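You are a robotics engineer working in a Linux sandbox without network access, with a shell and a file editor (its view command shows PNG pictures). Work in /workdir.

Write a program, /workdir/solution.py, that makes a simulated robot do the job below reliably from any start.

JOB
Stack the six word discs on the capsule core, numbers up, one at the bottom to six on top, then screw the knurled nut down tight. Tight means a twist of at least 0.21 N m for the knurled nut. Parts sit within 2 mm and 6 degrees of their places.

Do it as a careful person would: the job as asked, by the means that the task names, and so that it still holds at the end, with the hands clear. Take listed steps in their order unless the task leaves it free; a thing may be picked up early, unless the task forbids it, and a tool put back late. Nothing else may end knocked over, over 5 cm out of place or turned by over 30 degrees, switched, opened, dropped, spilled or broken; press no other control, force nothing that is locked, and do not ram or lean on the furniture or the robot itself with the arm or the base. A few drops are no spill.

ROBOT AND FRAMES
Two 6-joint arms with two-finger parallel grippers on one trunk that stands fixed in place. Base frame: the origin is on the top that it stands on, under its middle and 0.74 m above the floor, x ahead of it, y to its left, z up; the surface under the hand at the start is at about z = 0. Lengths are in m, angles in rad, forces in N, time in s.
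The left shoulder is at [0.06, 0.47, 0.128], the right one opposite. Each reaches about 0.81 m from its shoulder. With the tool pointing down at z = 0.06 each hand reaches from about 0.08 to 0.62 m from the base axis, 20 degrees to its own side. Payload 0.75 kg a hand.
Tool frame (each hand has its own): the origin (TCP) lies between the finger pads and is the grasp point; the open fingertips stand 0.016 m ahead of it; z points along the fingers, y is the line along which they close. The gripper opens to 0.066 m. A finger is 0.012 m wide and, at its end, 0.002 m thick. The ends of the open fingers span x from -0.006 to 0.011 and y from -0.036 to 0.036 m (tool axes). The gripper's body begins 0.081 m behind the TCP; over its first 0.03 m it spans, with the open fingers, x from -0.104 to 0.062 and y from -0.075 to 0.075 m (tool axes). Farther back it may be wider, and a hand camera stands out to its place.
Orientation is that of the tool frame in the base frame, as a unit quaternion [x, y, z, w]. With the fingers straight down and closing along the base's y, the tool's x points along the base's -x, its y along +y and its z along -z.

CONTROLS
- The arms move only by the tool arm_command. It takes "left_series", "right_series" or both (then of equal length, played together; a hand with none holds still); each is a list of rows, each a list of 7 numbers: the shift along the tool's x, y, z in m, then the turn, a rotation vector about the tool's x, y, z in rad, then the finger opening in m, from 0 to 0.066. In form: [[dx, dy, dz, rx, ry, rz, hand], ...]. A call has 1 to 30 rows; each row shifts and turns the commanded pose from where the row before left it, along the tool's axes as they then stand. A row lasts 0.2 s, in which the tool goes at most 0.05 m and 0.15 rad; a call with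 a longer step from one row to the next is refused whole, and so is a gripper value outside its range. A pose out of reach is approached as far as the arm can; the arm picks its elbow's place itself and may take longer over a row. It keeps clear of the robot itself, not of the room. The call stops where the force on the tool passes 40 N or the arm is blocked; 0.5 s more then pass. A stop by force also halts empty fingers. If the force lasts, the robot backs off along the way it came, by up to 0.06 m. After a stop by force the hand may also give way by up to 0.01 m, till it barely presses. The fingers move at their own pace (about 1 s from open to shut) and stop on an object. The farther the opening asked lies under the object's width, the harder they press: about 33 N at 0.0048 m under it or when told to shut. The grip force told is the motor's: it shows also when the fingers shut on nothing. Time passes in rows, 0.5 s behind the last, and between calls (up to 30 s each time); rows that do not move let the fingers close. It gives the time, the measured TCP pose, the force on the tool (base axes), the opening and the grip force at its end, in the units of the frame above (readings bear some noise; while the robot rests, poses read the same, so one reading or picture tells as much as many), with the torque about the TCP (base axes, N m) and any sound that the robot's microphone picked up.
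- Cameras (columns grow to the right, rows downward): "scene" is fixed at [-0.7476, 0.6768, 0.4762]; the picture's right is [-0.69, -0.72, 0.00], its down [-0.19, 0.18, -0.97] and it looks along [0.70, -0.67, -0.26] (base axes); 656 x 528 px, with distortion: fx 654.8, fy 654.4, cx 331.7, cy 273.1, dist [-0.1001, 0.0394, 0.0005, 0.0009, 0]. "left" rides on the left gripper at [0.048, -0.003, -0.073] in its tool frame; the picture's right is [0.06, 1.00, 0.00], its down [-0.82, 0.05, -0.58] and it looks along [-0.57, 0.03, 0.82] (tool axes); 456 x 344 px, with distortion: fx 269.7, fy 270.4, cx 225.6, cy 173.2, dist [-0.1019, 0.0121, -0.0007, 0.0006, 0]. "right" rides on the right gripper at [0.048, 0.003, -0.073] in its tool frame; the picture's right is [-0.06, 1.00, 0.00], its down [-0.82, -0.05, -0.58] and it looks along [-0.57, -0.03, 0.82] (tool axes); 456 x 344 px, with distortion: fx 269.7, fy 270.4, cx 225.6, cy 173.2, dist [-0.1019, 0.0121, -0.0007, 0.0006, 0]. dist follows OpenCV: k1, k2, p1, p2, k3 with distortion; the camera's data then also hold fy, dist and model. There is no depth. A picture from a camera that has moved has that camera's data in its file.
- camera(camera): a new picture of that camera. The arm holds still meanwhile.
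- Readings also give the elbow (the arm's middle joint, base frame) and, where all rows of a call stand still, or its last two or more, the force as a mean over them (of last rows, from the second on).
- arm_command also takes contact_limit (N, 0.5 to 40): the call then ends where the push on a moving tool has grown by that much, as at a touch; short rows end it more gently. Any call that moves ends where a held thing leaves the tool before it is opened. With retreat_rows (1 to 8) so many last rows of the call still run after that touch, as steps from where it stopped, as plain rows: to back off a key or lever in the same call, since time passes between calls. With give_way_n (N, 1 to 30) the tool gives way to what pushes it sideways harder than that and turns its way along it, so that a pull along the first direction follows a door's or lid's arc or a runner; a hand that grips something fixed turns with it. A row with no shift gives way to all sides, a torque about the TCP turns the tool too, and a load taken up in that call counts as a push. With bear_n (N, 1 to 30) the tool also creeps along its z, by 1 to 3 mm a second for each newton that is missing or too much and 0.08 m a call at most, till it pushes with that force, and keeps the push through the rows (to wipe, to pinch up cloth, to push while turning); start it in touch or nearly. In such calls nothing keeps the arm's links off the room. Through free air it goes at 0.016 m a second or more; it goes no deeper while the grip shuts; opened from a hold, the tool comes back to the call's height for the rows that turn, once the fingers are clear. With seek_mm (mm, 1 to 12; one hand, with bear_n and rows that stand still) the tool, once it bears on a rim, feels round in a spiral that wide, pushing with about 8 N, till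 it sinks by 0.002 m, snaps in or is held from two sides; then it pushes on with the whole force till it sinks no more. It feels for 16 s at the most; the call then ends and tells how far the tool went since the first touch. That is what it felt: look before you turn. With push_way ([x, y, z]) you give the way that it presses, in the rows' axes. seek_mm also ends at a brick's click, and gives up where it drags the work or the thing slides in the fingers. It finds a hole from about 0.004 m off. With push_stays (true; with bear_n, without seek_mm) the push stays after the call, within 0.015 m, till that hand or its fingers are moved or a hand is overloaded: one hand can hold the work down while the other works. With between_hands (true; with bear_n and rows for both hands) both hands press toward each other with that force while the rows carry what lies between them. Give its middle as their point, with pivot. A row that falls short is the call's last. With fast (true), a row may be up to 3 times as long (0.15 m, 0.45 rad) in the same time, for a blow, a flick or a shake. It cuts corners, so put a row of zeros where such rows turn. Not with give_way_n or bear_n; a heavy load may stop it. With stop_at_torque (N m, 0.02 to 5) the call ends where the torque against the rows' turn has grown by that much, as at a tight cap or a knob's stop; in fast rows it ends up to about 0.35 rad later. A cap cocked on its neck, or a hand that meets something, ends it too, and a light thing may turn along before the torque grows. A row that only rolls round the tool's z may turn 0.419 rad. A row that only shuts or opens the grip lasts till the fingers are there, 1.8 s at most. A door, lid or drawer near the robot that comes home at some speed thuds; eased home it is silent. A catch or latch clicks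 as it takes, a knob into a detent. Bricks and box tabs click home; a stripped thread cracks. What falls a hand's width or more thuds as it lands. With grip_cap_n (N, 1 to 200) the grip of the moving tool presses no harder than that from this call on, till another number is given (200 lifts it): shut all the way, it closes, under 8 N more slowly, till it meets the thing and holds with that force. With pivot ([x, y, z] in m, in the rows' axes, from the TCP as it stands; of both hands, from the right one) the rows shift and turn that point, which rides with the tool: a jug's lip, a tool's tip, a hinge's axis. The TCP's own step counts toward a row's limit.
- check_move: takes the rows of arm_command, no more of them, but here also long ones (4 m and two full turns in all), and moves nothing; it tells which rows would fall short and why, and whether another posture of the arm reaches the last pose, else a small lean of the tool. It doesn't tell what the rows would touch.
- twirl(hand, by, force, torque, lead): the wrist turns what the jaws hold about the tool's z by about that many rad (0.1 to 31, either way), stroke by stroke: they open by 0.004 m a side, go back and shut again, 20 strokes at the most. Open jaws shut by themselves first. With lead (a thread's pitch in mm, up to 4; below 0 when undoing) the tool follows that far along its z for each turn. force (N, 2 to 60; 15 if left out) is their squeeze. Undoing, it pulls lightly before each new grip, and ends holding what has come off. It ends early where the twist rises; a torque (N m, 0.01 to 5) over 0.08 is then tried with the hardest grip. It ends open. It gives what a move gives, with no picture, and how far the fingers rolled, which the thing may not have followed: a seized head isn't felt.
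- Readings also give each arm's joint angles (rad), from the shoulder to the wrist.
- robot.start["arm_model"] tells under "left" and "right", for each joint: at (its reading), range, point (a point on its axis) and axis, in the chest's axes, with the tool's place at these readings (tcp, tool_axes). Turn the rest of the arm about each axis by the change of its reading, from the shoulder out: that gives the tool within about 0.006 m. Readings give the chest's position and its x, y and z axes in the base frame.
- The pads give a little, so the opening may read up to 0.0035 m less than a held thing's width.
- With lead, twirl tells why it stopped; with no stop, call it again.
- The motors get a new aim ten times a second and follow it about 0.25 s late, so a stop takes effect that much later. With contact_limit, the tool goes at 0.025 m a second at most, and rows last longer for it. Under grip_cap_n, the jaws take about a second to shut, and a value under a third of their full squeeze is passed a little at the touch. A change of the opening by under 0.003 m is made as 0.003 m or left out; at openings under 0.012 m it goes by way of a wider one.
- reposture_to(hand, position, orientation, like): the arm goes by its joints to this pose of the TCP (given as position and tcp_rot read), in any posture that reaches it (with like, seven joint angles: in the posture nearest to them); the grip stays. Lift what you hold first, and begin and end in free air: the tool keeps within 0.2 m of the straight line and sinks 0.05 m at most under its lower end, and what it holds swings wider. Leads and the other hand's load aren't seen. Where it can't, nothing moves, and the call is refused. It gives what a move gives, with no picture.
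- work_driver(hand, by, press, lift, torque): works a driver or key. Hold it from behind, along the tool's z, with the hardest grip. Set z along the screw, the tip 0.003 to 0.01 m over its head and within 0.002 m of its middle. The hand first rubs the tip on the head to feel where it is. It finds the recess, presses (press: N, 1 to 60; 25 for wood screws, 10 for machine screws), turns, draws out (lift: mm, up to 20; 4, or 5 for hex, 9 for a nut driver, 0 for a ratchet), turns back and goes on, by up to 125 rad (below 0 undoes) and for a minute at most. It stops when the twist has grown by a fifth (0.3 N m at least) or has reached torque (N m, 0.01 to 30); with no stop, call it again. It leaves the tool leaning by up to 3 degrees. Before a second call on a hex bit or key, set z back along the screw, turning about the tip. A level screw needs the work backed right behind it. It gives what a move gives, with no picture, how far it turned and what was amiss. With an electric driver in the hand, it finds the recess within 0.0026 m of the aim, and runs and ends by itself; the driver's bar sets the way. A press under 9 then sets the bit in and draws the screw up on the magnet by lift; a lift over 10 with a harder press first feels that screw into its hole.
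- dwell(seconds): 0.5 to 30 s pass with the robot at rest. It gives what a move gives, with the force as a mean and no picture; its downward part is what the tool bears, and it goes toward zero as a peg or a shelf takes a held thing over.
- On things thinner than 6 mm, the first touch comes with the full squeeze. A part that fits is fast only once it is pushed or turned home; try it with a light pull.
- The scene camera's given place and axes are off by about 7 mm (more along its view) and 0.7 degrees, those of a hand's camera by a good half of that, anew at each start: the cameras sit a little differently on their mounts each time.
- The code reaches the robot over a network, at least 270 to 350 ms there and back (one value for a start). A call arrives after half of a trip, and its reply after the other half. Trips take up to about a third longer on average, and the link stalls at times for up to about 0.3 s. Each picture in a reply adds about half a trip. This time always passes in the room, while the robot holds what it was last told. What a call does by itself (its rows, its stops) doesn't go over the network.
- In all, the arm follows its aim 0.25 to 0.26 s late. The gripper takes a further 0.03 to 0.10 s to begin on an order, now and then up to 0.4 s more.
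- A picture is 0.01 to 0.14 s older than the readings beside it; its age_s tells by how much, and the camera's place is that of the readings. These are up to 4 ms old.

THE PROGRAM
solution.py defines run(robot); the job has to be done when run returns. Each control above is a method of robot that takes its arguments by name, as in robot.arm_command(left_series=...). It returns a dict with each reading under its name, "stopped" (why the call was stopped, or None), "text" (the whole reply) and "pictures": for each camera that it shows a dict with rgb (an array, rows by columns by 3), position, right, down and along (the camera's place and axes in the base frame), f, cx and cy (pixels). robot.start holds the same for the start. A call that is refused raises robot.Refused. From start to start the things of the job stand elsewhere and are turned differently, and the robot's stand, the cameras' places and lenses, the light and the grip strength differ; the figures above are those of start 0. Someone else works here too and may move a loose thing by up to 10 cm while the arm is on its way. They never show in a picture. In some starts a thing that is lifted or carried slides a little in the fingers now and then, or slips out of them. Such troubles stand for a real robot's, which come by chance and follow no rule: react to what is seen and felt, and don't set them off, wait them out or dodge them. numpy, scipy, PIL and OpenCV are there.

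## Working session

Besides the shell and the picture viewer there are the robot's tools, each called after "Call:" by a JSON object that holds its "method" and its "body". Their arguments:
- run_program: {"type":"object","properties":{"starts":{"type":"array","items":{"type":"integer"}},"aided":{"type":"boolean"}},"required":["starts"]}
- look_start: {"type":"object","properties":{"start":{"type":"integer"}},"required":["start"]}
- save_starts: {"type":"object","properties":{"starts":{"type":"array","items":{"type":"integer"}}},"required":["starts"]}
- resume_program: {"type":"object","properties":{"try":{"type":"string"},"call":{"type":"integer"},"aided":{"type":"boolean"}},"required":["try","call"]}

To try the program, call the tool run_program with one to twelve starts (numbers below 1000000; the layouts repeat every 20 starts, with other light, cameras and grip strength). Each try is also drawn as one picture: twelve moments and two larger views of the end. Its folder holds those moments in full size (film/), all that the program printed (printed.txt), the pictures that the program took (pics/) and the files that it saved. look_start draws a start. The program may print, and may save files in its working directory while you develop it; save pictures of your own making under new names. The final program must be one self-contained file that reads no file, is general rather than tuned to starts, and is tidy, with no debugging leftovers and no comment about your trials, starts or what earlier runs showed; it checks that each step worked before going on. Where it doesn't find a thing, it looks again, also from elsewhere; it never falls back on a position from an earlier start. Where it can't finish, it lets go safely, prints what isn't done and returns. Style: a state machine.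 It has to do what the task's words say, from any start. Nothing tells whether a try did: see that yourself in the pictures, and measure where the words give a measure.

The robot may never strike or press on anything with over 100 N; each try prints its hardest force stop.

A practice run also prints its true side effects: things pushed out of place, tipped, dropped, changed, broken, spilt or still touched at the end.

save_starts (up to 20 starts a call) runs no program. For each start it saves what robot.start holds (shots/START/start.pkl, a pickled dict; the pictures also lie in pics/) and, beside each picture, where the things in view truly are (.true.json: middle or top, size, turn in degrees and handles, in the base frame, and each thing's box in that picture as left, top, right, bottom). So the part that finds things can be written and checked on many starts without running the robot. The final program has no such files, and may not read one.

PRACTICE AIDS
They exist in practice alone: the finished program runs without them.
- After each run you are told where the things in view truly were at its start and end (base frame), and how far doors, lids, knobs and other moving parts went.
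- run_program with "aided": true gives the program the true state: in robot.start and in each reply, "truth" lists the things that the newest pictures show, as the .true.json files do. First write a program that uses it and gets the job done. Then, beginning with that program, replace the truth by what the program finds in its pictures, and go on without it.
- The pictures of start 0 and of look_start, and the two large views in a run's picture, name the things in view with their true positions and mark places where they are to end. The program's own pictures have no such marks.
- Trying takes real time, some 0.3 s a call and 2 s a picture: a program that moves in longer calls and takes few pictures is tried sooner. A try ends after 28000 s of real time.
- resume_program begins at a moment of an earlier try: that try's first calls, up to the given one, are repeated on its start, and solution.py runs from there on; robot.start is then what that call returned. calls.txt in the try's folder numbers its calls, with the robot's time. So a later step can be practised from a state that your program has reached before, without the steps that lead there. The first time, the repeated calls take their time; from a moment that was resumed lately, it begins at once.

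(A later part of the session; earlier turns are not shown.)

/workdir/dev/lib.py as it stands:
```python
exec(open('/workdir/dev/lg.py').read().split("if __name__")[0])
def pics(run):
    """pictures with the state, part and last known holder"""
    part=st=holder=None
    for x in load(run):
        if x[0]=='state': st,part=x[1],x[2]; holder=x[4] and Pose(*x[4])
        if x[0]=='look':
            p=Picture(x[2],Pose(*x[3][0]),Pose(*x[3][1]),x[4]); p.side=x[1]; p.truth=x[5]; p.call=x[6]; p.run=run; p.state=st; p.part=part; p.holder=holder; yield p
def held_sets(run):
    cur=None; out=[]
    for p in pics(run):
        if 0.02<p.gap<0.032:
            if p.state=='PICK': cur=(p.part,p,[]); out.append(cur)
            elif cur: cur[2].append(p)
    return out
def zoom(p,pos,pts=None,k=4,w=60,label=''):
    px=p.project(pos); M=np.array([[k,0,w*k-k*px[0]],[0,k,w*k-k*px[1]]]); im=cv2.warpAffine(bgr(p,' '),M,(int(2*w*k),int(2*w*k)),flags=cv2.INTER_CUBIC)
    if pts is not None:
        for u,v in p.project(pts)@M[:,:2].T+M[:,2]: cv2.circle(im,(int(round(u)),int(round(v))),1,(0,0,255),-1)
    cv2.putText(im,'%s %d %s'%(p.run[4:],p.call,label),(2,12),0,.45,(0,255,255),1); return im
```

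```bash
cd /workdir && cat src/40_job.py
```

```text
# ---------------------------------------------------------------- the job

class State(Enum):
    PREPARE = auto()
    FIND_CORE = auto()
    FIND_PART = auto()
    PICK = auto()
    CARRY = auto()
    ALIGN = auto()
    THREAD_DISC = auto()
    SEAT_NUT = auto()
    RUN_DOWN = auto()
    TIGHTEN = auto()
    INSPECT = auto()
    SET_DOWN = auto()
    RECOVER = auto()
    FINISH = auto()
    END = auto()


class Job:
    """The state machine. Each state does its step, checks it and gives the next state."""

    def __init__(self, robot):
        self.robot = robot
        self.arms, self.arm, self.lean = [], None, 0.0
        self.holder, self.viewed = None, None     # the holder's pose; the arm and lean that measured it
        self.sightings, self.hints = [], []       # parts seen so far; places worth a look
        self.refuted = []                         # places where a close look did not find the part
        self.part, self.tries = 1, 0              # the part that is due; failed tries at it
        self.target, self.held = None, None       # its pose where it lies; in the tool frame
        self.approaches, self.places = 0, []      # its failed approaches; where parts were taken
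        self.strokes, self.twists = 0, []         # strokes at the nut; twists that it has taken
        self.tops, self.done = [], False          # the nut's heights at each grip; whether it is tight

    def run(self):
        steps = {
            State.PREPARE: self.prepare,
            State.FIND_CORE: self.find_core,
            State.FIND_PART: self.find_part,
            State.PICK: self.pick,
            State.CARRY: self.carry,
            State.ALIGN: self.align,
            State.THREAD_DISC: self.thread_disc,
            State.SEAT_NUT: self.seat_nut,
            State.RUN_DOWN: self.run_down,
            State.TIGHTEN: self.tighten,
            State.INSPECT: self.inspect,
            State.SET_DOWN: self.set_down,
            State.RECOVER: self.recover,
            State.FINISH: self.finish,
        }
        state = State.PREPARE
        while state is not State.END:
            try:
                state = steps[state]()
            except (Trouble, self.robot.Refused) as trouble:
                print(f"{state.name}, {part_name(self.part)}: {trouble}")
                self.tries += 1
                state = State.RECOVER if self.tries < MOST_TRIES else State.FINISH

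    # ------------------------------------------------------------ finding things

    def prepare(self):
        """Draw both hands back from the leaflet and to their sides, where they overlook the table."""
        self.arms = self.arms or [Arm(self.robot, side) for side in ("left", "right")]
        for arm in self.arms:
            self.arm = arm
            x, y, z = arm.pose.position
            arm.go(Pose(np.array([min(x, PARKING[0]), y, max(z, PARKING[2])]), arm.pose.axes))
            arm.park()
        return State.FIND_CORE

    def find_core(self):
        pictures = [arm.look() for arm in self.arms]
        fits = [find_holder(picture) for picture in pictures]
        for arm, position in self.sweep():
            if any(fits):
                break
            fits = [find_holder(self.look_from(arm, position))]
        if not any(fits):
            raise Trouble("the core's holder is nowhere to be seen")
        self.holder = max(filter(None, fits), key=lambda fit: fit.support * fit.visible).pose
        for picture in pictures:
            self.note(picture)
        return State.FIND_PART

    def find_part(self):
        """Look about until two views agree on where the part lies, then choose the arm for it."""
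        sweep, followed = self.sweep(), []
        while (sighting := self.confirmed_sighting()) is None:
            hints = self.hints + [seen.pose.position for seen in reversed(self.sightings) if seen.part == self.part]
            hints = [hint for hint in hints if all(flat_distance(hint, other) > 0.03 for other in followed)]
            if hints and len(followed) < 6:
                followed.append(hints[0])
                views = self.views_of(hints[0])
            elif sweep:
                views = [sweep.pop(0)]
            else:
                self.refuted = []
                raise Trouble("it is nowhere to be seen")
            for arm, position in views:
                self.note(self.look_from(arm, position))
        self.target, self.hints = sighting.pose, []
        for _ in range(2):
            leans = {arm: self.lean_for(arm) for arm in self.arms}
            self.use(min(self.arms, key=lambda arm: leans[arm] - 0.05 * (arm is self.arm)))
            self.lean = leans[self.arm]
            if self.viewed != (self.arm, self.lean):
                self.note(self.view_core())
        return State.PICK

    def sweep(self):
        """Viewpoints that together cover the table, as pairs of an arm and a position."""
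        return [(arm, np.array([0.22, y * arm.outward, 0.2]))
                for arm in sorted(self.arms, key=lambda arm: arm is not self.arm)
                for y in np.linspace(0.03, 0.48, 6)]

    def views_of(self, point):
        """Two viewpoints that look inward onto a place, short of where the leaflet may stand."""
        arm = self.arm if point[1] * self.arm.outward > -0.03 else self.arms[int(point[1] < 0)]
        x, y = np.clip(point[0], 0.18, 0.26), min(point[1] * arm.outward, 0.44)
        return [(arm, np.array([x, (y + aside) * arm.outward, 0.17])) for aside in (0.07, 0.0)]

    def look_from(self, arm, position):
        self.use(arm)
        arm.travel(Pose(position, arm.stance()))
        return arm.look()

    def use(self, arm):
        if arm is not self.arm:
            self.arm.park()
            self.arm = arm

    def behind_core(self, picture):
        """The pixels taken by the fingers, by the core and what is on it, and by the holder's bolts."""
        solids = [prism(0.018, 0.012, CORE_TIP)] + [ring(0.008, 0.006, 12, y) for y in (-BOLT_PLACE, BOLT_PLACE)]
        return picture.fingers | picture.mask([self.holder.place(solid) for solid in solids], 2)

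    def note(self, picture):
        found = [seen for seen in find_parts(picture, self.behind_core(picture))
                 if flat_distance(seen.pose.position, self.holder.position) > 0.02]
        self.sightings += found
        return found

    def confirmed_sighting(self):
        """The latest sighting of the part that a view from elsewhere bears out, or None."""
        sightings = [seen for seen in self.sightings if seen.part == self.part
                     and sum(flat_distance(seen.pose.position, place) < 0.03 for place in self.refuted) < 2]
        for seen in reversed(sightings):
            if any(np.linalg.norm(other.eye - seen.eye) > 0.05
                   and np.linalg.norm(other.pose.position - seen.pose.position) < 0.025 for other in sightings):
                return seen
        return None

    def forget(self, place):
        self.sightings = [seen for seen in self.sightings
                          if seen.part != self.part or flat_distance(seen.pose.position, place) > 0.04]
        self.hints.append(place)

    def lean_for(self, arm):
        """The least lean of the tool with which this arm reaches both the part and the core."""
        places = (self.target.position + UP * 0.03, self.holder.position * [1, 1, 0] + UP * 0.075)
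        for lean in np.arange(0, MOST_LEAN, 0.04):
            if all(arm.chain.stretch(Pose(place, arm.stance(lean))) < EASY_STRETCH for place in places):
                return float(lean)
        return MOST_LEAN

    def view_core(self):
        """Look at the core from above and measure its holder afresh; gives the picture."""
        arm = self.arm
        for aside, height in np.roll([(0.03, 0.11), (0.0, 0.14), (0.05, 0.13)], -self.tries, axis=0):
            arm.travel(Pose(self.holder.position * [1, 1, 0] + [0, aside * arm.outward, height], arm.stance(self.lean)))
            picture = arm.look()
            fit = find_holder(picture, self.stack_top() + part_height(self.part), self.holder)
            if fit:
                self.holder, self.viewed = arm.level(fit.pose), (arm, self.lean)
                picture.camera, picture.tool = arm.pose.carry(arm.mount), arm.pose
                return picture
        raise Trouble("the core's holder does not show from above")

    def track_holder(self, picture, cover, search):
        """Refit the holder, of which the stack and this solid hide some."""
        fit = fit_holder(picture, self.holder, self.stack_top(), [cover], 0.0005, search)
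        if fit.support < 0.42:
            raise Trouble("the core's holder does not show clearly")
        self.holder = Pose(fit.pose.position, self.holder.axes)

    def stack_top(self):
        """The height on which the part that is due will rest."""
        return CORE_SEAT + DISC_THICKNESS * (self.part - 1)

    # ------------------------------------------------------------ fetching a part

    def pick(self):
        arm, hold = self.arm, NUT_HOLD if self.part == NUT else POST_HOLD

        def grasp(height=0.0):
            stance = arm.stance(self.lean)
            return Pose(self.target.position + UP * height - stance @ hold, stance)

        arm.opening = PICK_OPENING
        arm.travel(grasp(0.07 - self.target.position[2]))
        self.recognise(arm.look())
        self.lean = max(self.lean, self.lean_for(arm))
        if self.part != NUT and self.target.position[2] < self.holder.position[2] + 0.011:
            hold = TABLE_HOLD
        arm.go(grasp(0.035), grasp(FINGERTIP - hold[2] + 0.006), pace=0.012)
        self.track_target(arm.look(), 0.008)
        if flat_distance(arm.pose.position, grasp().position) > 0.01:
            raise Trouble("the hand does not get over it")
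        arm.go(grasp(), pace=0.006)
        arm.settle(grasp().position, 0.0012, 0.0015)
        self.track_target(arm.look(), 0.004)
        arm.settle(grasp().position, 0.0012, 0.0015)
        if flat_distance(arm.pose.position, grasp().position) > 0.004:
            raise Trouble("the fingers do not come to rest around it")
        arm.grip(0.0, grip_cap_n=FULL_SQUEEZE)
        self.forget(self.target.position)
        if not self.gripping():
            raise Trouble(f"the fingers shut to {arm.gap * 1000:.0f} mm")
        self.held = arm.pose.relative(self.target)
        self.places.append(self.target.position)
        self.track_held(arm.look())
        return State.CARRY

    def recognise(self, picture):
        """Make sure from close by that the target is the part that is due, with its number up."""
        expected = self.target.position
        self.forget(expected)
        found = self.note(picture) + [identify(picture, expected, self.behind_core(picture), 0.015, LEAST_SUPPORT)]
        for seen in found:
            if seen and seen.part == self.part and flat_distance(seen.pose.position, expected) < 0.035:
                if self.part != NUT and not seen.printed:
                    raise Trouble("it shows no number")
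                self.target = seen.pose
                return
        self.refuted.append(expected)
        raise Trouble("it does not show where it was seen before")

    def track_target(self, picture, search):
        fit = fit_part(picture, self.part, self.target, picture.fingers, search, search, 0.05)
        if fit.support < LEAST_SUPPORT:
            raise Trouble("it does not show under the fingers")
        self.target = fit.pose

    def track_held(self, picture):
        """Measure how the part lies in the fingers; gives the solid that it fills."""
        fit = fit_held(picture, self.part, self.arm.pose.carry(self.held))
        if not self.gripping() or fit.support < LEAST_SUPPORT:
            raise Trouble("it does not show between the fingers")
        self.held = self.arm.pose.relative(fit.pose)
        return fit.pose.place(part_solid(self.part))

    def gripping(self):
        return self.arm.opening == 0 and -0.0045 < self.arm.gap - 2 * part_radius(self.part) < 0.002

    def carrying(self, underside):
        """The tool's pose that holds the part level, with the middle of its underside at this place."""
        stance = self.arm.stance(self.lean)
        axes = swing_onto(stance @ self.held.axes[:, 2], UP) @ stance
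        return Pose(underside + UP * part_height(self.part) - axes @ self.held.position, axes)

    def aim(self):
        """Where the part's underside is to meet the core's tip; each failed approach tries farther aside."""
        offset = DISC_OFFSET * [1, self.arm.outward, 1] * (self.part != NUT)
        aside = turn(UP * 2.4 * self.approaches) @ [0.00015 * self.approaches, 0, 0]
        return self.holder.place(UP * CORE_TIP) + offset + aside

    def over_tip(self, height):
        return self.carrying(self.aim() + UP * height)

    def off_tip(self):
        """The way from the core's tip to the middle of the held part's underside."""
        return self.arm.pose.carry(self.held).place(-UP * part_height(self.part)) - self.aim()

    def placeable(self):
        """Whether the hand can hold the part level over the core; for the nut, with the tool upright."""
        hover = self.over_tip(0.01)
        return (slant(-hover.axes) < (0.06 if self.part == NUT else MOST_LEAN + 0.1)
                and self.arm.chain.stretch(hover) < LONGEST_STRETCH)

    def measure(self, search):
        """Measure the held part and the core's holder in one picture."""
        picture = self.arm.look()
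        self.track_holder(picture, self.track_held(picture), search)

    def carry(self):
        self.approaches = 0
        if self.placeable():
            self.arm.travel(self.over_tip(0.026))
            self.measure(0.015)
        return State.ALIGN if self.placeable() else State.SET_DOWN

    def align(self):
        """Bring the part level to just above the tip, and see there how it lies to it."""
        self.arm.go(self.over_tip(0.022), self.over_tip(0.015), pace=0.008)
        for height in (0.013, 0.009) if self.part == NUT else (0.011, 0.006):
            self.lower_over_tip(height)
            self.measure(0.008)
        if np.linalg.norm(self.off_tip()[:2]) > 0.003:
            return self.realign("the hand does not keep it over the core")
        if slant(self.arm.pose.carry(self.held).axes) > 0.07:
            return self.realign("it hangs askew in the fingers")
        return State.SEAT_NUT if self.part == NUT else State.THREAD_DISC

    def realign(self, reason):
        self.approaches += 1
        if self.approaches >= MOST_APPROACHES or not self.placeable():
            raise Trouble(reason)
        return State.ALIGN

    def lower_over_tip(self, height):
        """Steer the part down until it is at this height over the tip, or touches."""
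        slack, guided = (0.0012, 0.002) if self.part == NUT else (0.0007, -0.0015)
        for count in range(40):
            miss = self.off_tip()
            if miss[2] < height or self.arm.force[2] > (TOUCH_FORCE if miss[2] < 0.0025 else PRESSING_FORCE):
                return
            entered = miss[2] < guided
            centred = np.hypot(miss[0], miss[1]) < slack + 0.15 * max(miss[2], 0) + 0.0001 * max(count - 15, 0)
            step = 0.0007 if -0.0015 < miss[2] < 0.002 else 0.0017
            self.arm.nudge(-miss * [1, 1, 0] * (not entered) - UP * step * (entered or centred))
        raise Trouble("the hand does not come to rest over the core")

    def thread_disc(self):
        """Slide the disc down the core and let go as low as the fingertips allow."""
        arm = self.arm
        self.lower_over_tip(-0.004)
        self.measure(0.004)
        miss = self.off_tip()
        if miss[2] > -0.003 or np.linalg.norm(miss[:2]) > 0.006 or slant(arm.pose.carry(self.held).axes) > 0.2:
            return self.realign("it catches on the core's tip")
        arm.nudge(UP * min(self.stack_top() + 0.006 - CORE_TIP, miss[2]) - miss, 3)
        self.release()
        return State.INSPECT

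    def release(self):
        self.held = None
        self.arm.grip(WIDE_OPEN)

    def set_down(self):
        """Lay the part on a free piece of the table, to take it anew."""
        self.tries += 1
        self.lay_down()
        return State.FIND_PART if self.tries < MOST_TRIES else State.FINISH

    def lay_down(self):
        arm, core = self.arm, self.holder.position
        taken = [core] + self.places + [seen.pose.position for seen in self.sightings]
        spots = [np.array([x, y, core[2]]) for x in np.arange(0.12, 0.21, 0.02) for y in np.arange(-0.34, 0.35, 0.02)]
        for hand, lean in ((arm, self.lean), (self.arms[int(core[1] < 0)], 0.0)):
            spots = [spot for spot in spots
                     if hand.chain.stretch(Pose(spot + UP * 0.03, hand.stance(lean))) < EASY_STRETCH - 0.01]
        spot = max(spots, key=lambda spot: min(0.08, *(flat_distance(spot, other) for other in taken))
                   - 0.01 * flat_distance(spot, core))
        arm.travel(self.carrying(spot + UP * 0.02))
        arm.go(self.carrying(spot + UP * 0.004), pace=0.006)
        arm.settle(self.carrying(spot).position, 0.01, 0.001)
        self.release()
        self.hints = [spot]

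    # ------------------------------------------------------------ the nut

    def seat_nut(self):
        """Set the nut on the core's tip and start its thread.

        The core is loose in its socket and would come up with the nut, so the nut is not lifted again.
        """
        self.strokes, self.twists = 0, []
        try:
            for approach in range(MOST_APPROACHES):
                self.lower_over_tip(-0.003)
                self.measure(0.003)
                miss = self.off_tip() * [1, 1, 0]
                if np.linalg.norm(miss) < 0.002 + 0.0003 * approach:
                    return self.stroke()
                self.arm.nudge(UP * 0.001 - miss)
            raise Trouble("it does not sit on the core's tip")
        finally:
            self.held = None

    def stroke(self):
        """Turn the nut as far as the wrist goes, pressing on it while the thread starts."""
        self.strokes += 1
        press = {"bear_n": 3} if self.strokes <= 2 else {}
        stop = self.arm.roll(WRIST_SWING - self.arm.angles[5], 0.3, stop_at_torque=SEATING_TWIST,
                             grip_cap_n=LIGHT_SQUEEZE, **press)
        return State.TIGHTEN if stop else State.RUN_DOWN

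    def run_down(self):
        if self.strokes >= MOST_STROKES:
            self.strokes = 0
            raise Trouble("it turns on without seating")
        self.regrip_nut(LIGHT_SQUEEZE)
        return self.stroke()

    def tighten(self):
        """Turn in small steps with the hardest grip, until the twist is there or the fingers wander.

        On the knurl the fingers slip and catch by turns, so a weak grip needs a longer way.
        """
        arm = self.arm
        self.regrip_nut(FULL_SQUEEZE)
        start, readings, twist = arm.pose.position, [0.0], 0.0
        while len(readings) < 30 and twist < AIMED_TWIST and flat_distance(arm.pose.position, start) < 0.0025:
            stop = arm.roll(0.03, rest=2)
            readings.append(arm.moment[2] - WRIST_FRICTION)
            twist = max(twist, np.mean(readings[-2:]))
            if stop:
                break
        if twist < SEATING_TWIST:
            return State.RUN_DOWN
        self.twists.append(twist)
        if len(self.twists) % 4 and (len(self.twists) < 2 or max(self.twists) < AIMED_TWIST):
            return State.TIGHTEN
        self.release()
        return State.INSPECT

    def regrip_nut(self, squeeze):
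        """Open, swing the wrist back, centre the fingers on the nut by sight and shut them."""
        arm, place = self.arm, self.arm.pose.position
        arm.grip(WIDE_OPEN)
        arm.settle(place, 0.005, 0.005)
        stop = arm.roll(-WRIST_SWING - arm.angles[5])
        if stop:
            raise Trouble(stop)
        nut = self.nut_on_core(arm.look())
        if nut is None:
            raise Trouble("it does not show on the core")
        self.tops.append(nut.position[2] - self.holder.position[2])
        goal = np.r_[(nut.position - arm.pose.axes[:, 0] * 0.001)[:2], self.holder.position[2] + SCREWING_HEIGHT]
        if not (arm.settle(goal, 0.0012, 0.002) or arm.settle(goal, 0.002, 0.003)):
            raise Trouble("the fingers do not come to rest around it")
        arm.grip(0.0, grip_cap_n=squeeze)
        if not self.gripping():
            raise Trouble(f"the fingers shut to {arm.gap * 1000:.0f} mm")

    def nut_on_core(self, picture):
        """The pose of the nut's top if the picture shows it on the core, else None."""
        top = self.holder.place(UP * (NUT_STARTED + NUT_SEATED) / 2)
        fit = fit_part(picture, NUT, upright(top), picture.fingers, 0.007, 0.008)
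        if fit.support < LEAST_SUPPORT or read_face(picture, fit.pose, picture.fingers)[1]:
            return None
        self.track_holder(picture, fit.pose.place(prism(DISC_RADIUS, -0.02, 0.0)), 0.005)
        return fit.pose

    # ------------------------------------------------------------ checks and troubles

    def inspect(self):
        """See what is on top of the core, and go on from there."""
        picture = self.view_core()
        if self.part == NUT:
            return self.inspect_nut(picture)
        top = self.holder.place(UP * (self.stack_top() + DISC_THICKNESS))
        fit = fit_part(picture, self.part, upright(top), picture.fingers, 0.004, 0.012, 0.05)
        colour, printed = read_face(picture, fit.pose, picture.fingers)
        if fit.support > LEAST_SUPPORT and printed and (disc_by_colour(colour) or GREY_DISC) == self.part:
            if fit.pose.position[2] > top[2] + 0.008:
                raise Trouble("it hangs high on the core")
            self.part, self.tries, self.hints, self.refuted = self.part + 1, 0, [], []
        else:
            self.note(picture)
        return State.FIND_PART

    def inspect_nut(self, picture):
        nut = self.nut_on_core(picture)
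        if nut is None:
            self.note(picture)
            return State.FIND_PART
        self.done = max(self.twists, default=0.0) >= TIGHT_TWIST and min(self.tops[-3:]) < NUT_STARTED - 0.0025
        self.tries += 1
        if self.tries >= MOST_TRIES or (self.done and max(self.twists) > TIGHT_TWIST + 0.03):
            return State.FINISH
        place = self.holder.place(UP * SCREWING_HEIGHT)
        self.arm.go(Pose(place + UP * 0.035, self.arm.stance()), Pose(place, self.arm.stance()), pace=0.01)
        return State.RUN_DOWN

    def recover(self):
        """Keep a part that is still in the fingers; otherwise let go and take stock."""
        if self.holder is None:
            return State.PREPARE
        if self.held is not None and self.gripping():
            return State.CARRY if self.tries % 3 else State.SET_DOWN
        self.release()
        self.hints.insert(0, self.arm.pose.position)
        return State.INSPECT

    def finish(self):
        """Let go of everything, draw the hand clear and tell what is left undone."""
        try:
            if self.held is not None and self.gripping():
                self.lay_down()
            if self.arm:
                self.release()
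                self.arm.park()
        except (Trouble, self.robot.Refused) as trouble:
            print(f"The hand could not be drawn clear: {trouble}")
        if self.done:
            print(f"Done: six discs are stacked and the nut has taken a twist of about {max(self.twists):.2f} N m.")
        else:
            left = [f"stacking disc {disc}" for disc in range(self.part, NUT)] + ["screwing the knurled nut down tight"]
            print("Not done:", ", ".join(left))
        return State.END


def run(robot):
    Job(robot).run()
```

```bash
cd /workdir && ls runs/026_start101 runs/026_start101/film; cat dev/g1.py; cat dev/trace.py; grep -n -i "nut\|STATE" runs/026_start101/printed.txt | tail -70 | cut -c1-220
```

```text
runs/026_start101:
calls.txt
film
film.png
log.pkl
pics
printed.txt
solution.py

runs/026_start101/film:
00_0s.png
01_42s.png
02_68s.png
03_103s.png
04_130s.png
05_185s.png
06_233s.png
07_322s.png
08_398s.png
09_550s.png
10_645s.png
11_721s.png
exec(open('/workdir/dev/lib.py').read())
ims=[]
for p in pics(sys.argv[1]):
    if int(sys.argv[2])<=p.call<=int(sys.argv[3]):
        print(p.call,p.state,mm(p.tool.position),' | '.join('%s %s y%.0f t%s'%(t['name'].split()[1][:4],(np.array(t['centre'])*1000).round().astype(int),t['yaw'],t['tilt']) for t in p.truth or [] if t['name'] in('knurled nut','capsule core') or (t['name']=='word disc' and t['centre'][2]>0.0365)))
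        ims.append(bgr(p))
mont(ims[:12],'/workdir/dev/m.png',4,1)
import pickle, traceback, time as _time
np.set_printoptions(precision=1, suppress=True, linewidth=220)
LOG=[]; CALLS=[0]; TRUTH={}; VERBOSE=[True]; LAST={}
def mm(v): return np.round(np.asarray(v)*1000,1)
def deg(R): return np.round(np.degrees(turn_vector(R)),1)
class Spy:
    def __init__(s,robot): s._r=robot; s.start=robot.start; s.Refused=robot.Refused; LOG.append(('start',robot.start)); TRUTH['now']=robot.start.get('truth')
    def __getattr__(s,name):
        f=getattr(s._r,name)
        def call(**k):
            r=f(**k); CALLS[0]+=1; LAST['time']=r.get('time',LAST.get('time'))
            if name=='camera': TRUTH['now']=r.get('truth'); LAST['pic']=r['pictures']
            else: LOG.append((name,k,r,CALLS[0]))
            if r.get('stopped') or name not in('camera','arm_command') or any(w in r['text'] for w in('sound','heard','reach')):
                print('   !![%d] %s:'%(CALLS[0],name),r.get('stopped'),{a:b for a,b in r.items() if not a.startswith(('left_','right_','chest','stopped')) and a not in('text','pictures','truth') and 'joints allow' not in a})
            return r
        return call

_look=Arm.look
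def look(self):
    p=_look(self); p.call=CALLS[0]
    LOG.append(('look',self.side,LAST['pic'][self.side],[(q.position,q.axes) for q in(p.camera,p.tool)],p.gap,TRUTH['now'],CALLS[0]))
    return p
Arm.look=look
_glide=Arm.glide
def glide(self,goals,pace,**o):
    s=_glide(self,goals,pace,**o); g=goals[-1]
    if VERBOSE[0]: print('   [%d] %s -> %s err %s %s F %s gap %.1f'%(CALLS[0],self.side[0],mm(g.position),mm(self.pose.position-g.position),deg(self.pose.axes@g.axes.T),self.force,self.gap*1000))
    return s
Arm.glide=glide
def show(tag,f,frame=None):
    p=f.pose if frame is None else frame.relative(f.pose)
    print('   [%d] %s s%.2f v%.2f %s axis %s'%(CALLS[0],tag,f.support,f.visible,mm(p.position),np.round(np.degrees(p.axes[:2,2]),1)))
def pp(p): return '%s ax %s'%(mm(p.position),np.round(np.degrees(p.axes[:2,2]),1))
def truth():
    return ' | '.join('%s %s y%.0f t%s'%(t['name'].split()[1][:4],(np.array(t['centre'])*1000).round().astype(int),t['yaw'],t['tilt']) for t in TRUTH['now'] or [] if t['name'] in('knurled nut','capsule core') or (t['name']=='word disc' and t['centre'][2]>0.0365))
def hook(cls,name,before=None,after=None):
    f=getattr(cls,name)
    def g(self,*a,**k):
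        if before: before(self,*a)
        r=f(self,*a,**k)
        if after: after(self,r,*a)
        return r
    setattr(cls,name,g)
def spyfn(name):
    f=globals()[name]
    def g(*a,**k):
        r=f(*a,**k); LAST[name]=r; LAST[name+' args']=a; return r
    globals()[name]=g
for _n in('fit_part','fit_held','fit_holder','find_holder','read_face','fit_fingers'): spyfn(_n)
def say(s): print('   [%d] %s'%(CALLS[0],s))
def sv(f): return 's%.2f v%.2f'%(f.support,f.visible)
for _s in State:
    if hasattr(Job,_s.name.lower()):
        hook(Job,_s.name.lower(),before=lambda j,_n=_s.name: (print('== %s part %d [%d] t %s cpu %.0f'%(_n,j.part,CALLS[0],LAST.get('time'),_time.process_time())),LOG.append(('state',_n,j.part,CALLS[0],j.holder and (j.holder.position,j.holder.axes)))))
hook(Arm,'calibrate',after=lambda a,r,p: say('%s mount %s n%d'%(a.side,mm(a.mount.position),len(a.mounts))))
hook(Arm,'settle',after=lambda a,r,p,*_: say('settle %s miss %s F %s'%(r,mm(a.pose.position-p),a.force)))
hook(Arm,'grip',after=lambda a,r,o: say('grip %.0f gap %.1f force %s at %s'%(o*1000,a.gap*1000,[x for x in LOG if x[0]=='arm_command'][-1][2][a.side+'_grasp_force'],mm(a.pose.position))))
hook(Arm,'roll',after=lambda a,r,*_: say('roll q7 %.3f lead %.3f at %s F %s M %s'%(a.angles[5],a.command[5]-a.angles[5],mm(a.pose.position),a.force,np.round(a.moment*100))))
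hook(Job,'thread_disc',after=lambda j,r: say('LEARN [0 0 0] %s -> aim [0 0 0]'%(r==State.INSPECT)))
hook(Job,'note',after=lambda j,r,p: say('note '+' '.join('%d%s%s'%(s.part,'' if s.printed or s.part==NUT else '?',mm(s.pose.position).round().astype(int)) for s in r)))
hook(Job,'realign',before=lambda j,r: say('realign '+r))
hook(Job,'pick',before=lambda j: say('arm %s lean %.2f target %s'%(j.arm.side,j.lean,mm(j.target.position))))
hook(Job,'view_core',after=lambda j,r: say('holder %s %s tilt %s'%(sv(LAST['find_holder']),pp(LAST['find_holder'].pose),deg(j.arm.tilt))))
hook(Job,'recognise',after=lambda j,r,p: say('recognised '+pp(j.target)))
hook(Job,'track_target',after=lambda j,r,*a: say('target %s %s tool %s'%(sv(LAST['fit_part']),pp(j.target),pp(j.arm.pose.relative(j.target)))))
hook(Job,'track_held',after=lambda j,r,*a: say('held %s %s'%(sv(LAST['fit_held']),pp(j.held))))
hook(Job,'track_holder',after=lambda j,r,*a: say('holder %s %s'%(sv(LAST['fit_holder']),pp(j.holder))))
hook(Job,'off_tip',after=lambda j,r: say('    e %s F %s'%(mm(r),j.arm.force)))
hook(Job,'nut_on_core',after=lambda j,r,p: say('nut %s printed %s in holder %s  %s'%(sv(LAST['fit_part']),LAST['read_face'][1],r and mm(r.position-j.holder.position),truth())))
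hook(Job,'inspect',after=lambda j,r: say('inspected %s top %s %s'%(sv(LAST['fit_part']),mm(LAST['fit_part'].pose.position-j.holder.position),LAST['read_face'][1])))
hook(Job,'tighten',after=lambda j,r: say('twists %s'%np.round(np.array(j.twists)*100)))
431:CARRY, the knurled nut: stopped in row 7 (right hand): the held thing left the tool; the commanded pose is now the measured one
437:   [310] nut s0.99 v1.00 printed True in holder None  
478:== SEAT_NUT part 7 [338] t 445.0 cpu 26
508:   [357] nut s0.98 v1.00 printed True in holder None  
509:RUN_DOWN, the knurled nut: it does not show on the core
515:   [360] nut s0.98 v1.00 printed True in holder None  
551:== SEAT_NUT part 7 [388] t 514.5 cpu 31
573:   [404] nut s0.95 v1.00 printed False in holder [-1.3 -0.3 59.3]  
582:   [409] nut s0.95 v1.00 printed False in holder [-0.3  0.3 60.7]  
591:   [416] nut s0.96 v1.00 printed False in holder [-0.8  0.3 58.4]  
600:   [422] nut s0.93 v1.00 printed False in holder [-1.1 -0.1 56.8]  
609:   [427] nut s0.95 v1.00 printed False in holder [-0.7  0.  56.7]  
618:   [432] nut s0.94 v1.00 printed False in holder [-0.7 -0.1 55. ]  
627:   [437] nut s0.94 v1.00 printed False in holder [ 0.8  1.1 56.2]  
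637:   [444] nut s0.94 v1.00 printed False in holder [-0.1  1.2 55.3]  
671:   [475] nut s0.92 v1.00 printed False in holder [ 0.9  1.9 57.6]  
685:   [484] nut s0.91 v1.00 printed False in holder [-1.2 -1.3 54.9]  
690:Done: six discs are stacked and the nut has taken a twist of about 0.33 N m.
```

```bash
cd /workdir && sed -n 412,580p runs/026_start101/printed.txt | cut -c1-200; tail -20 runs/026_start101/printed.txt | cut -c1-300
```

```text
   [290] r -> [287.7 -78.9 110. ] err [-2.4  3.3  2.9] [0.1 0.2 0.3] F [-3.4 -5.8 -0.2] gap 66.1
   [291] holder s0.90 v0.65 [287.9 -53.9   0.9] ax [0.4 0.5] tilt [ 0.5 -0.4  0. ]
   [291] note 
   [291] arm right lean 0.00 target [ 270.8 -151.5   21.4]
== PICK part 7 [291] t 380.8 cpu 21
   [292] r -> [ 270.8 -150.    75. ] err [ 0.   0.8 -0.6] [0.1 0.1 0.2] F [0.3 1.5 3.6] gap 48.1
   [293] note 7[ 272 -148   18]
   [293] recognised [ 271.9 -147.8   18.4] ax [0. 0.]
   [294] r -> [ 271.9 -146.3   40.4] err [-0.9  0.   0.6] [0.1 0.1 0.6] F [1.3 0.7 2.1] gap 48.1
   [295] target s0.86 v1.00 [ 271.2 -146.2   13.7] ax [0. 0.] tool [-0.  -0.3 27.3] ax [-0.1  0.1]
   [296] r -> [ 271.2 -144.7   18.7] err [-1.2 -1.3  0.3] [ 0.1  0.1 -0.4] F [1.2 1.9 3.3] gap 48.1
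   [300] settle True miss [-0.1  0.  -1.4] F [-2.8 -3.6 -0.2]
   [301] target s0.86 v1.00 [ 270.2 -146.6   15.9] ax [0. 0.] tool [1.9 0.8 1.4] ax [0.5 0.4]
   [304] settle True miss [-0.4 -0.5 -0.9] F [ 1.9  1.4 -4.5]
   [305] grip 0 gap 27.0 force 32.6 at [ 269.9 -145.4   20.4]
   [306] held s0.89 v0.72 [1.1 0.3 3.8] ax [1.1 0.8]
== CARRY part 7 [306] t 400.3 cpu 22
   !![307] arm_command: stopped in row 7 (right hand): the held thing left the tool; the commanded pose is now the measured one {'time': 403.6}
   [307] r -> [289.1 -51.7  92.9] err [-16.1 -82.2   0.4] [ 0.5 -0.3 -0. ] F [-1.2 -1.9 -0.3] gap 0.0
CARRY, the knurled nut: stopped in row 7 (right hand): the held thing left the tool; the commanded pose is now the measured one
== RECOVER part 7 [307] t 403.6 cpu 22
   [308] grip 66 gap 66.1 force 0.2 at [ 273.  -133.8   93.4]
== INSPECT part 7 [308] t 405.5 cpu 22
   [309] r -> [288.8 -52.9 140. ] err [-2.2  0.7 -1.6] [-0.3  0.2 -0. ] F [-3.4 -7.7 -2.7] gap 66.1
   [310] holder s0.96 v0.71 [288.8 -53.7   1.4] ax [-0.2  1.1] tilt [ 1.6 -0.2 -0. ]
   [310] nut s0.99 v1.00 printed True in holder None  
   [310] note 
   [310] inspected s0.62 v1.00 top [  8.7 168.   45.9] True
== FIND_PART part 7 [310] t 407.5 cpu 23
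   [311] r -> [ 260.  -203.8  170. ] err [ 1.4  0.7 -0.5] [ 0.6 -0.2  0.1] F [3.9 5.9 1.1] gap 66.1
   [312] note 7[ 322 -120   23]
   [313] r -> [ 260.  -133.8  170. ] err [-1.6 -2.8 -2.1] [-0.5 -0.  -0.2] F [-3.3 -5.1 -2. ] gap 66.1
   [314] note 7[ 320 -119   24] 3[463 -73  14]
   [314] arm right lean 0.00 target [ 319.8 -119.4   23.7]
== PICK part 7 [314] t 414.4 cpu 24
   [315] r -> [ 319.8 -117.9   75. ] err [2.1 2.8 4.5] [-0.  -0.2  0.2] F [1.  1.2 2.3] gap 48.1
   [316] note 7[ 320 -116   22]
   [316] recognised [ 319.9 -116.2   21.9] ax [0. 0.]
   [317] r -> [ 319.9 -114.7   43.9] err [ 0.4 -1.6 -2.3] [-0.1  0.   0.6] F [0.3 0.5 2.7] gap 48.1
   [318] target s0.73 v1.00 [ 319.5 -114.8   17.9] ax [0. 0.] tool [-1.6  0.8 23.7] ax [0.1 0. ]
   [319] r -> [ 319.5 -113.3   22.9] err [ 2.1  0.4 -0.7] [ 0.1 -0.1  0.2] F [1.3 1.5 2.3] gap 48.1
   [323] settle True miss [-0.6 -0.1  0.6] F [-2.6 -2.7 -1.9]
   [324] target s0.75 v1.00 [ 319.1 -115.2   18.5] ax [0. 0.] tool [ 1.8 -0.3  5.1] ax [0.6 0.4]
   [324] settle True miss [-0.2  0.3  0. ] F [-2.6 -2.7 -1.9]
   [325] grip 0 gap 26.4 force 33.1 at [ 319.1 -113.2   23.9]
   [326] held s0.76 v0.68 [ 2.1 -0.1  5.5] ax [0.6 0.4]
== CARRY part 7 [326] t 431.1 cpu 25
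   [327] r -> [288.3 -48.9  94.9] err [-4.2  0.2 -2.3] [ 0.1 -0.1 -0. ] F [-4.5 -7.8 -1.2] gap 26.4
   [328] held s0.87 v0.68 [2.2 0.2 5.2] ax [0.6 0.4]
   [328] holder s0.90 v0.58 [287.8 -51.    1.8] ax [ 0. -0.]
== ALIGN part 7 [328] t 434.5 cpu 25
   [329] r -> [288.  -48.8  83.9] err [ 2.7 -0.7  1. ] [ 0.2  0.5 -1. ] F [1.7 1.9 1.8] gap 26.4
   [329]     e [ 2.5 -0.6 16. ] F [1.7 1.9 1.8]
   [330]     e [ 1.3  0.5 14. ] F [-0.3  1.   1.4]
   [331]     e [ 0.5 -0.8 11.4] F [1.3 0.8 0.8]
   [332] held s0.88 v0.66 [5.3 0.4 1.2] ax [0.6 0.4]
   [332] holder s0.87 v0.57 [287.9 -50.7   2.2] ax [ 0. -0.]
   [332]     e [ 0.2 -4.2 14.9] F [1.3 0.8 0.8]
   [333]     e [-1.2 -1.4 12.5] F [-3.7 -6.9 -1.9]
   [334]     e [-1.  -0.8 11.1] F [-3.3 -7.3 -2.4]
   [335]     e [0.1 1.1 9.6] F [-3.8 -6.9 -1.5]
   [336]     e [0.4 1.9 9.1] F [0.2 1.5 1. ]
   [337]     e [0.1 0.7 6.9] F [1.7 2.5 0.8]
   [338] held s0.87 v0.64 [5.2 0.2 1.2] ax [0.6 0.4]
   [338] holder s0.90 v0.54 [287.4 -51.    1.7] ax [ 0. -0.]
   [338]     e [0.7 1.1 7.5] F [1.7 2.5 0.8]
== SEAT_NUT part 7 [338] t 445.0 cpu 26
   [338]     e [0.7 1.1 7.5] F [1.7 2.5 0.8]
   [339]     e [0.6 1.4 7.1] F [3.7 6.2 6.8]
   [340]     e [0.5 1.2 6.9] F [3.9 7.8 9.1]
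   [341]     e [0.5 0.9 6.9] F [3.7 8.9 8.6]
   [342]     e [0.1 0.4 6.8] F [3.9 9.3 9.3]
   [343]     e [0.  0.2 6.7] F [ 4.2  6.7 12.1]
   [344]     e [-0.1  0.   6.4] F [ 3.6  7.5 13.1]
   [345]     e [-0.1 -0.1  6.4] F [ 2.9  4.  13.1]
   [346]     e [0.1 0.3 5.9] F [ 3.   3.8 14.4]
   [347] held s0.79 v0.83 [ 7.4  1.4 11.2] ax [-10.8   0.4]
   [347] holder s0.87 v0.52 [287.3 -51.2   1.2] ax [ 0. -0.]
   [347]     e [-1.1 -4.4 -3.5] F [ 3.   3.8 14.4]
   [348]     e [-1.  -3.7 -3.9] F [-3.8 -6.1 13.3]
   [349] held s0.81 v0.83 [ 7.3  1.7 11.3] ax [-10.8   0.4]
   [349] holder s0.87 v0.51 [287.1 -51.3   1.2] ax [ 0. -0.]
   [349]     e [-1.1 -3.5 -3.9] F [-3.8 -6.1 13.3]
   [350]     e [-0.2 -1.4 -3.8] F [-3.7 -7.7 10.6]
   [351] held s0.78 v0.85 [10.1  2.1  7.2] ax [-10.8   0.4]
   [351] holder s0.86 v0.47 [287.2 -51.4   1.8] ax [ 0. -0.]
   [351]     e [-0.7 -4.2 -0.4] F [-3.7 -7.7 10.6]
   [352]     e [ 0.4 -0.6 -1.8] F [-3.9 -6.6  7.9]
   [353] held s0.77 v0.91 [12.3  3.  10.8] ax [-10.8   0.4]
   [353] holder s0.73 v0.52 [287.  -51.4   1.5] ax [ 0. -0.]
   [353]     e [-0.4 -2.7 -5.2] F [-3.9 -6.6  7.9]
   [354] roll q7 2.698 lead 0.004 at [299.4 -44.3  69.2] F [ 0.9 -4.6 -0.9] M [ 15. -18.   2.]
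== RUN_DOWN part 7 [354] t 464.2 cpu 27
   [355] grip 66 gap 65.5 force 0.0 at [299.5 -44.1  68.9]
   [355] settle True miss [ 0.1  0.2 -0.3] F [ 0.2 -0.2 -0.9]
   [356] roll q7 -2.690 lead -0.007 at [289.4 -39.8  67.7] F [-0.8 -1.2  0.6] M [-7.  0. -2.]
   [357] nut s0.98 v1.00 printed True in holder None  
RUN_DOWN, the knurled nut: it does not show on the core
== RECOVER part 7 [357] t 469.9 cpu 27
   [358] grip 66 gap 65.5 force 0.1 at [289.4 -39.8  67.6]
== INSPECT part 7 [358] t 471.5 cpu 27
   [359] r -> [ 287.  -101.4  130. ] err [ 3.7 -1.8  0.6] [ 0.2 -0.3  0.2] F [3.8 6.8 0. ] gap 65.5
   [360] holder s0.92 v0.68 [290.1 -50.5   1.7] ax [ 0.4 -0.7] tilt [ 0.9 -0.6  0. ]
   [360] nut s0.98 v1.00 printed True in holder None  
   [360] note 7[354 -18  22] 3[460 -73  15]
   [360] inspected s0.54 v1.00 top [101.9 -58.8  35.8] True
== FIND_PART part 7 [360] t 477.6 cpu 28
   [361] r -> [ 260.  -109.8  170. ] err [-3.7 -0.1 -0.3] [-0.1  0.3  0.1] F [3.7 7.7 0.6] gap 65.5
   [362] note 3[461 -75  14]
   [363] r -> [260.  -39.8 170. ] err [-1.9  0.2 -2.2] [-0.4  0.2  0.2] F [-3.9 -7.8 -2.8] gap 65.5
   [364] note 7[350 -17  26]
   [364] arm right lean 0.00 target [350.5 -17.3  26.1]
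== PICK part 7 [364] t 483.9 cpu 29
   [365] r -> [350.5 -15.8  75. ] err [1.2 1.4 0.5] [ 0.2  0.1 -0.2] F [-0.2  0.5  2.3] gap 46.7
   [366] note 7[351 -10  16]
   [366] recognised [351.1 -10.5  16.5] ax [0. 0.]
   [367] r -> [351.1  -9.   38.5] err [-1.9 -0.6  0.5] [0.5 0.1 0.3] F [1.2 0.2 3.1] gap 46.7
   [368] target s0.84 v1.00 [350.8  -9.6  14.7] ax [0. 0.] tool [ 0.2 -1.6 24.3] ax [-0.5  0.1]
   [369] r -> [350.8  -8.1  19.7] err [ 0.1 -2.1 -2.4] [-0.8  0.1  0.6] F [-3.4 -7.1  2.2] gap 46.7
   [377] settle False miss [0.5 1.7 6.3] F [1.2 2.  1.6]
   [378] target s0.85 v1.00 [350.9  -9.5  15.5] ax [0. 0.] tool [ 2.9  0.5 10.5] ax [ 0.8 -0. ]
   [379] settle True miss [-0.5  0.2  0.2] F [3.4 5.  0.9]
   [380] grip 0 gap 27.0 force 33.5 at [350.   -8.6  18.4]
   [381] held s0.90 v0.68 [1.6 0.2 1.4] ax [1.  0.1]
== CARRY part 7 [381] t 505.8 cpu 30
   [382] r -> [291.1 -50.5  90.5] err [0.6 2.1 2.2] [ 0.2 -0.2 -0.2] F [ 5.7  8.4 -1.3] gap 27.0
   [383] held s0.94 v0.70 [ 0.6 -0.   4. ] ax [1.  0.1]
   [383] holder s0.93 v0.60 [288.3 -51.5   1.4] ax [0. 0.]
== ALIGN part 7 [383] t 509.2 cpu 31
   [384] r -> [288.3 -50.8  82.4] err [-1.5 -2.6 -0.7] [ 0.  -0.2 -0.3] F [-0.9 -1.8  0.2] gap 27.0
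   [384]     e [-1.4 -2.6 14.3] F [-0.9 -1.8  0.2]
   [385]     e [-1.2 -2.1 10.3] F [-3.9 -7.3 -1.9]
   [386] held s0.94 v0.69 [ 0.8 -0.1  3.6] ax [1.  0.1]
   [386] holder s0.93 v0.60 [287.9 -52.1   1.7] ax [0. 0.]
   [386]     e [-0.7 -1.7 10.5] F [-3.9 -7.3 -1.9]
   [387]     e [ 0.3 -0.   8.6] F [-5.1 -7.5 -0.5]
   [388] held s0.95 v0.70 [ 1.1 -0.3  2.5] ax [1.  0.1]
   [388] holder s0.91 v0.56 [287.8 -52.    1.7] ax [0. 0.]
   [388]     e [ 0.5 -0.4  9.6] F [-5.1 -7.5 -0.5]
== SEAT_NUT part 7 [388] t 514.5 cpu 31
   [388]     e [ 0.5 -0.4  9.6] F [-5.1 -7.5 -0.5]
   [389]     e [0.7 0.1 9.3] F [-2.3 -4.5  0.9]
   [390]     e [ 0.7 -0.   6.6] F [-3.3 -5.8 -0.5]
   [391]     e [1.5 1.3 5.9] F [-0.9 -2.3  1.5]
   [392]     e [0.4 0.6 3. ] F [1.6 2.5 1.6]
   [393]     e [-0.6  0.6  0.9] F [1.7 1.5 2.1]
   [394]     e [-0.7  0.6  0.7] F [1.  2.1 1. ]
   [395]     e [-0.7  0.4  0.5] F [1.8 1.4 1.2]
   [396]     e [-1.   0.5 -0.6] F [1.7 2.9 2.9]
   [397]     e [-1.   0.6 -0.6] F [1.5 3.2 4.5]
   [398]     e [-0.9  0.7 -0.6] F [2.2 3.1 6. ]
   [399]     e [-0.9  0.8 -0.7] F [1.5 1.5 7. ]
   [400] held s0.94 v0.69 [ 1.2 -0.3  2.5] ax [1.  0.1]
   [400] holder s0.92 v0.56 [287.5 -51.4   1.7] ax [0. 0.]
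   [400]     e [-0.5  0.2 -0.6] F [1.5 1.5 7. ]
   [401] roll q7 2.690 lead 0.007 at [287.1 -50.2  65.1] F [0.9 1.1 6.9] M [-24.   5.   4.]
== RUN_DOWN part 7 [401] t 532.5 cpu 31
   [402] grip 66 gap 66.1 force 0.1 at [287.  -50.6  65.2]
   [402] settle True miss [-0.1 -0.4  0.1] F [-1.6 -3.2 -1.3]
   [403] roll q7 -2.686 lead -0.008 at [286.  -52.3  62.4] F [-3.6 -6.1 -0.4] M [23. -5. -5.]
   [404] holder s0.76 v0.79 [288.1 -51.4   1.6] ax [0. 0.]
   [404] nut s0.95 v1.00 printed False in holder [-1.3 -0.3 59.3]  
   [404] settle True miss [-0.  -0.1  0.3] F [-3.6 -6.1 -0.4]
   [405] grip 0 gap 26.7 force 12.7 at [286.2 -51.6  62.4]
   [406] roll q7 2.688 lead 0.009 at [287.2 -50.6  61.3] F [-1.8 -4.2  2.3] M [ 23. -12.   6.]
== RUN_DOWN part 7 [406] t 549.8 cpu 31
   [407] grip 66 gap 65.5 force 0.1 at [287.1 -50.8  61.4]
   [407] settle True miss [-0.1 -0.2  0.1] F [-2.1 -2.5 -1.1]
   [408] roll q7 -2.689 lead -0.006 at [286.3 -51.1  58.2] F [-3.1 -4.5  0. ] M [18. -8.  4.]
   [475] nut s0.92 v1.00 printed False in holder [ 0.9  1.9 57.6]  
   [475] settle True miss [-1.1  0.1 -0.3] F [-0.2 -0.6  1.2]
   [476] grip 0 gap 26.7 force 32.6 at [287.1 -50.2  61.5]
   [477] roll q7 -2.684 lead 0.027 at [287.1 -50.3  61.5] F [4.5 5.1 4.2] M [-6. 21. 14.]
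   [478] roll q7 -2.673 lead 0.046 at [287.1 -50.3  61.5] F [4.1 4.5 2.2] M [ 4. 18. 27.]
   [479] roll q7 -2.646 lead 0.050 at [287.1 -50.4  61.5] F [3.1 5.4 1.4] M [ 1. 18. 30.]
   [480] roll q7 -2.620 lead 0.054 at [287.2 -50.5  61.4] F [1.8 1.1 1. ] M [-8. -5. 39.]
   [481] roll q7 -2.587 lead 0.051 at [287.3 -50.5  61.5] F [ 1.1  0.2 -1.3] M [18.  6. 37.]
   [482] grip 66 gap 65.8 force 0.2 at [286.6 -50.1  61.4]
   [482] twists [30. 33.]
== INSPECT part 7 [482] t 709.0 cpu 33
   [483] r -> [ 288.2 -101.4  130. ] err [ 0.  -1.7 -0.9] [-0.6  0.2  0.2] F [ 4.3  7.3 -0.5] gap 65.8
   [484] holder s0.93 v0.67 [291.  -52.3   1.3] ax [ 0.1 -0. ] tilt [ 0.9 -0.7  0. ]
   [484] holder s0.92 v0.68 [291.1 -52.4   1.3] ax [0. 0.]
   [484] nut s0.91 v1.00 printed False in holder [-1.2 -1.3 54.9]  
   [484] inspected s0.91 v1.00 top [-1.2 -1.3 54.9] False
== FINISH part 7 [484] t 715.1 cpu 33
   [485] grip 66 gap 65.8 force 0.2 at [ 288.1 -103.4  129.3]
   [486] r -> [ 240. -380.  220.] err [ 5.4 -0.9 -2.8] [ 0.7 -0.2  0.2] F [3.2 1.6 1.5] gap 65.8
Done: six discs are stacked and the nut has taken a twist of about 0.33 N m.
```

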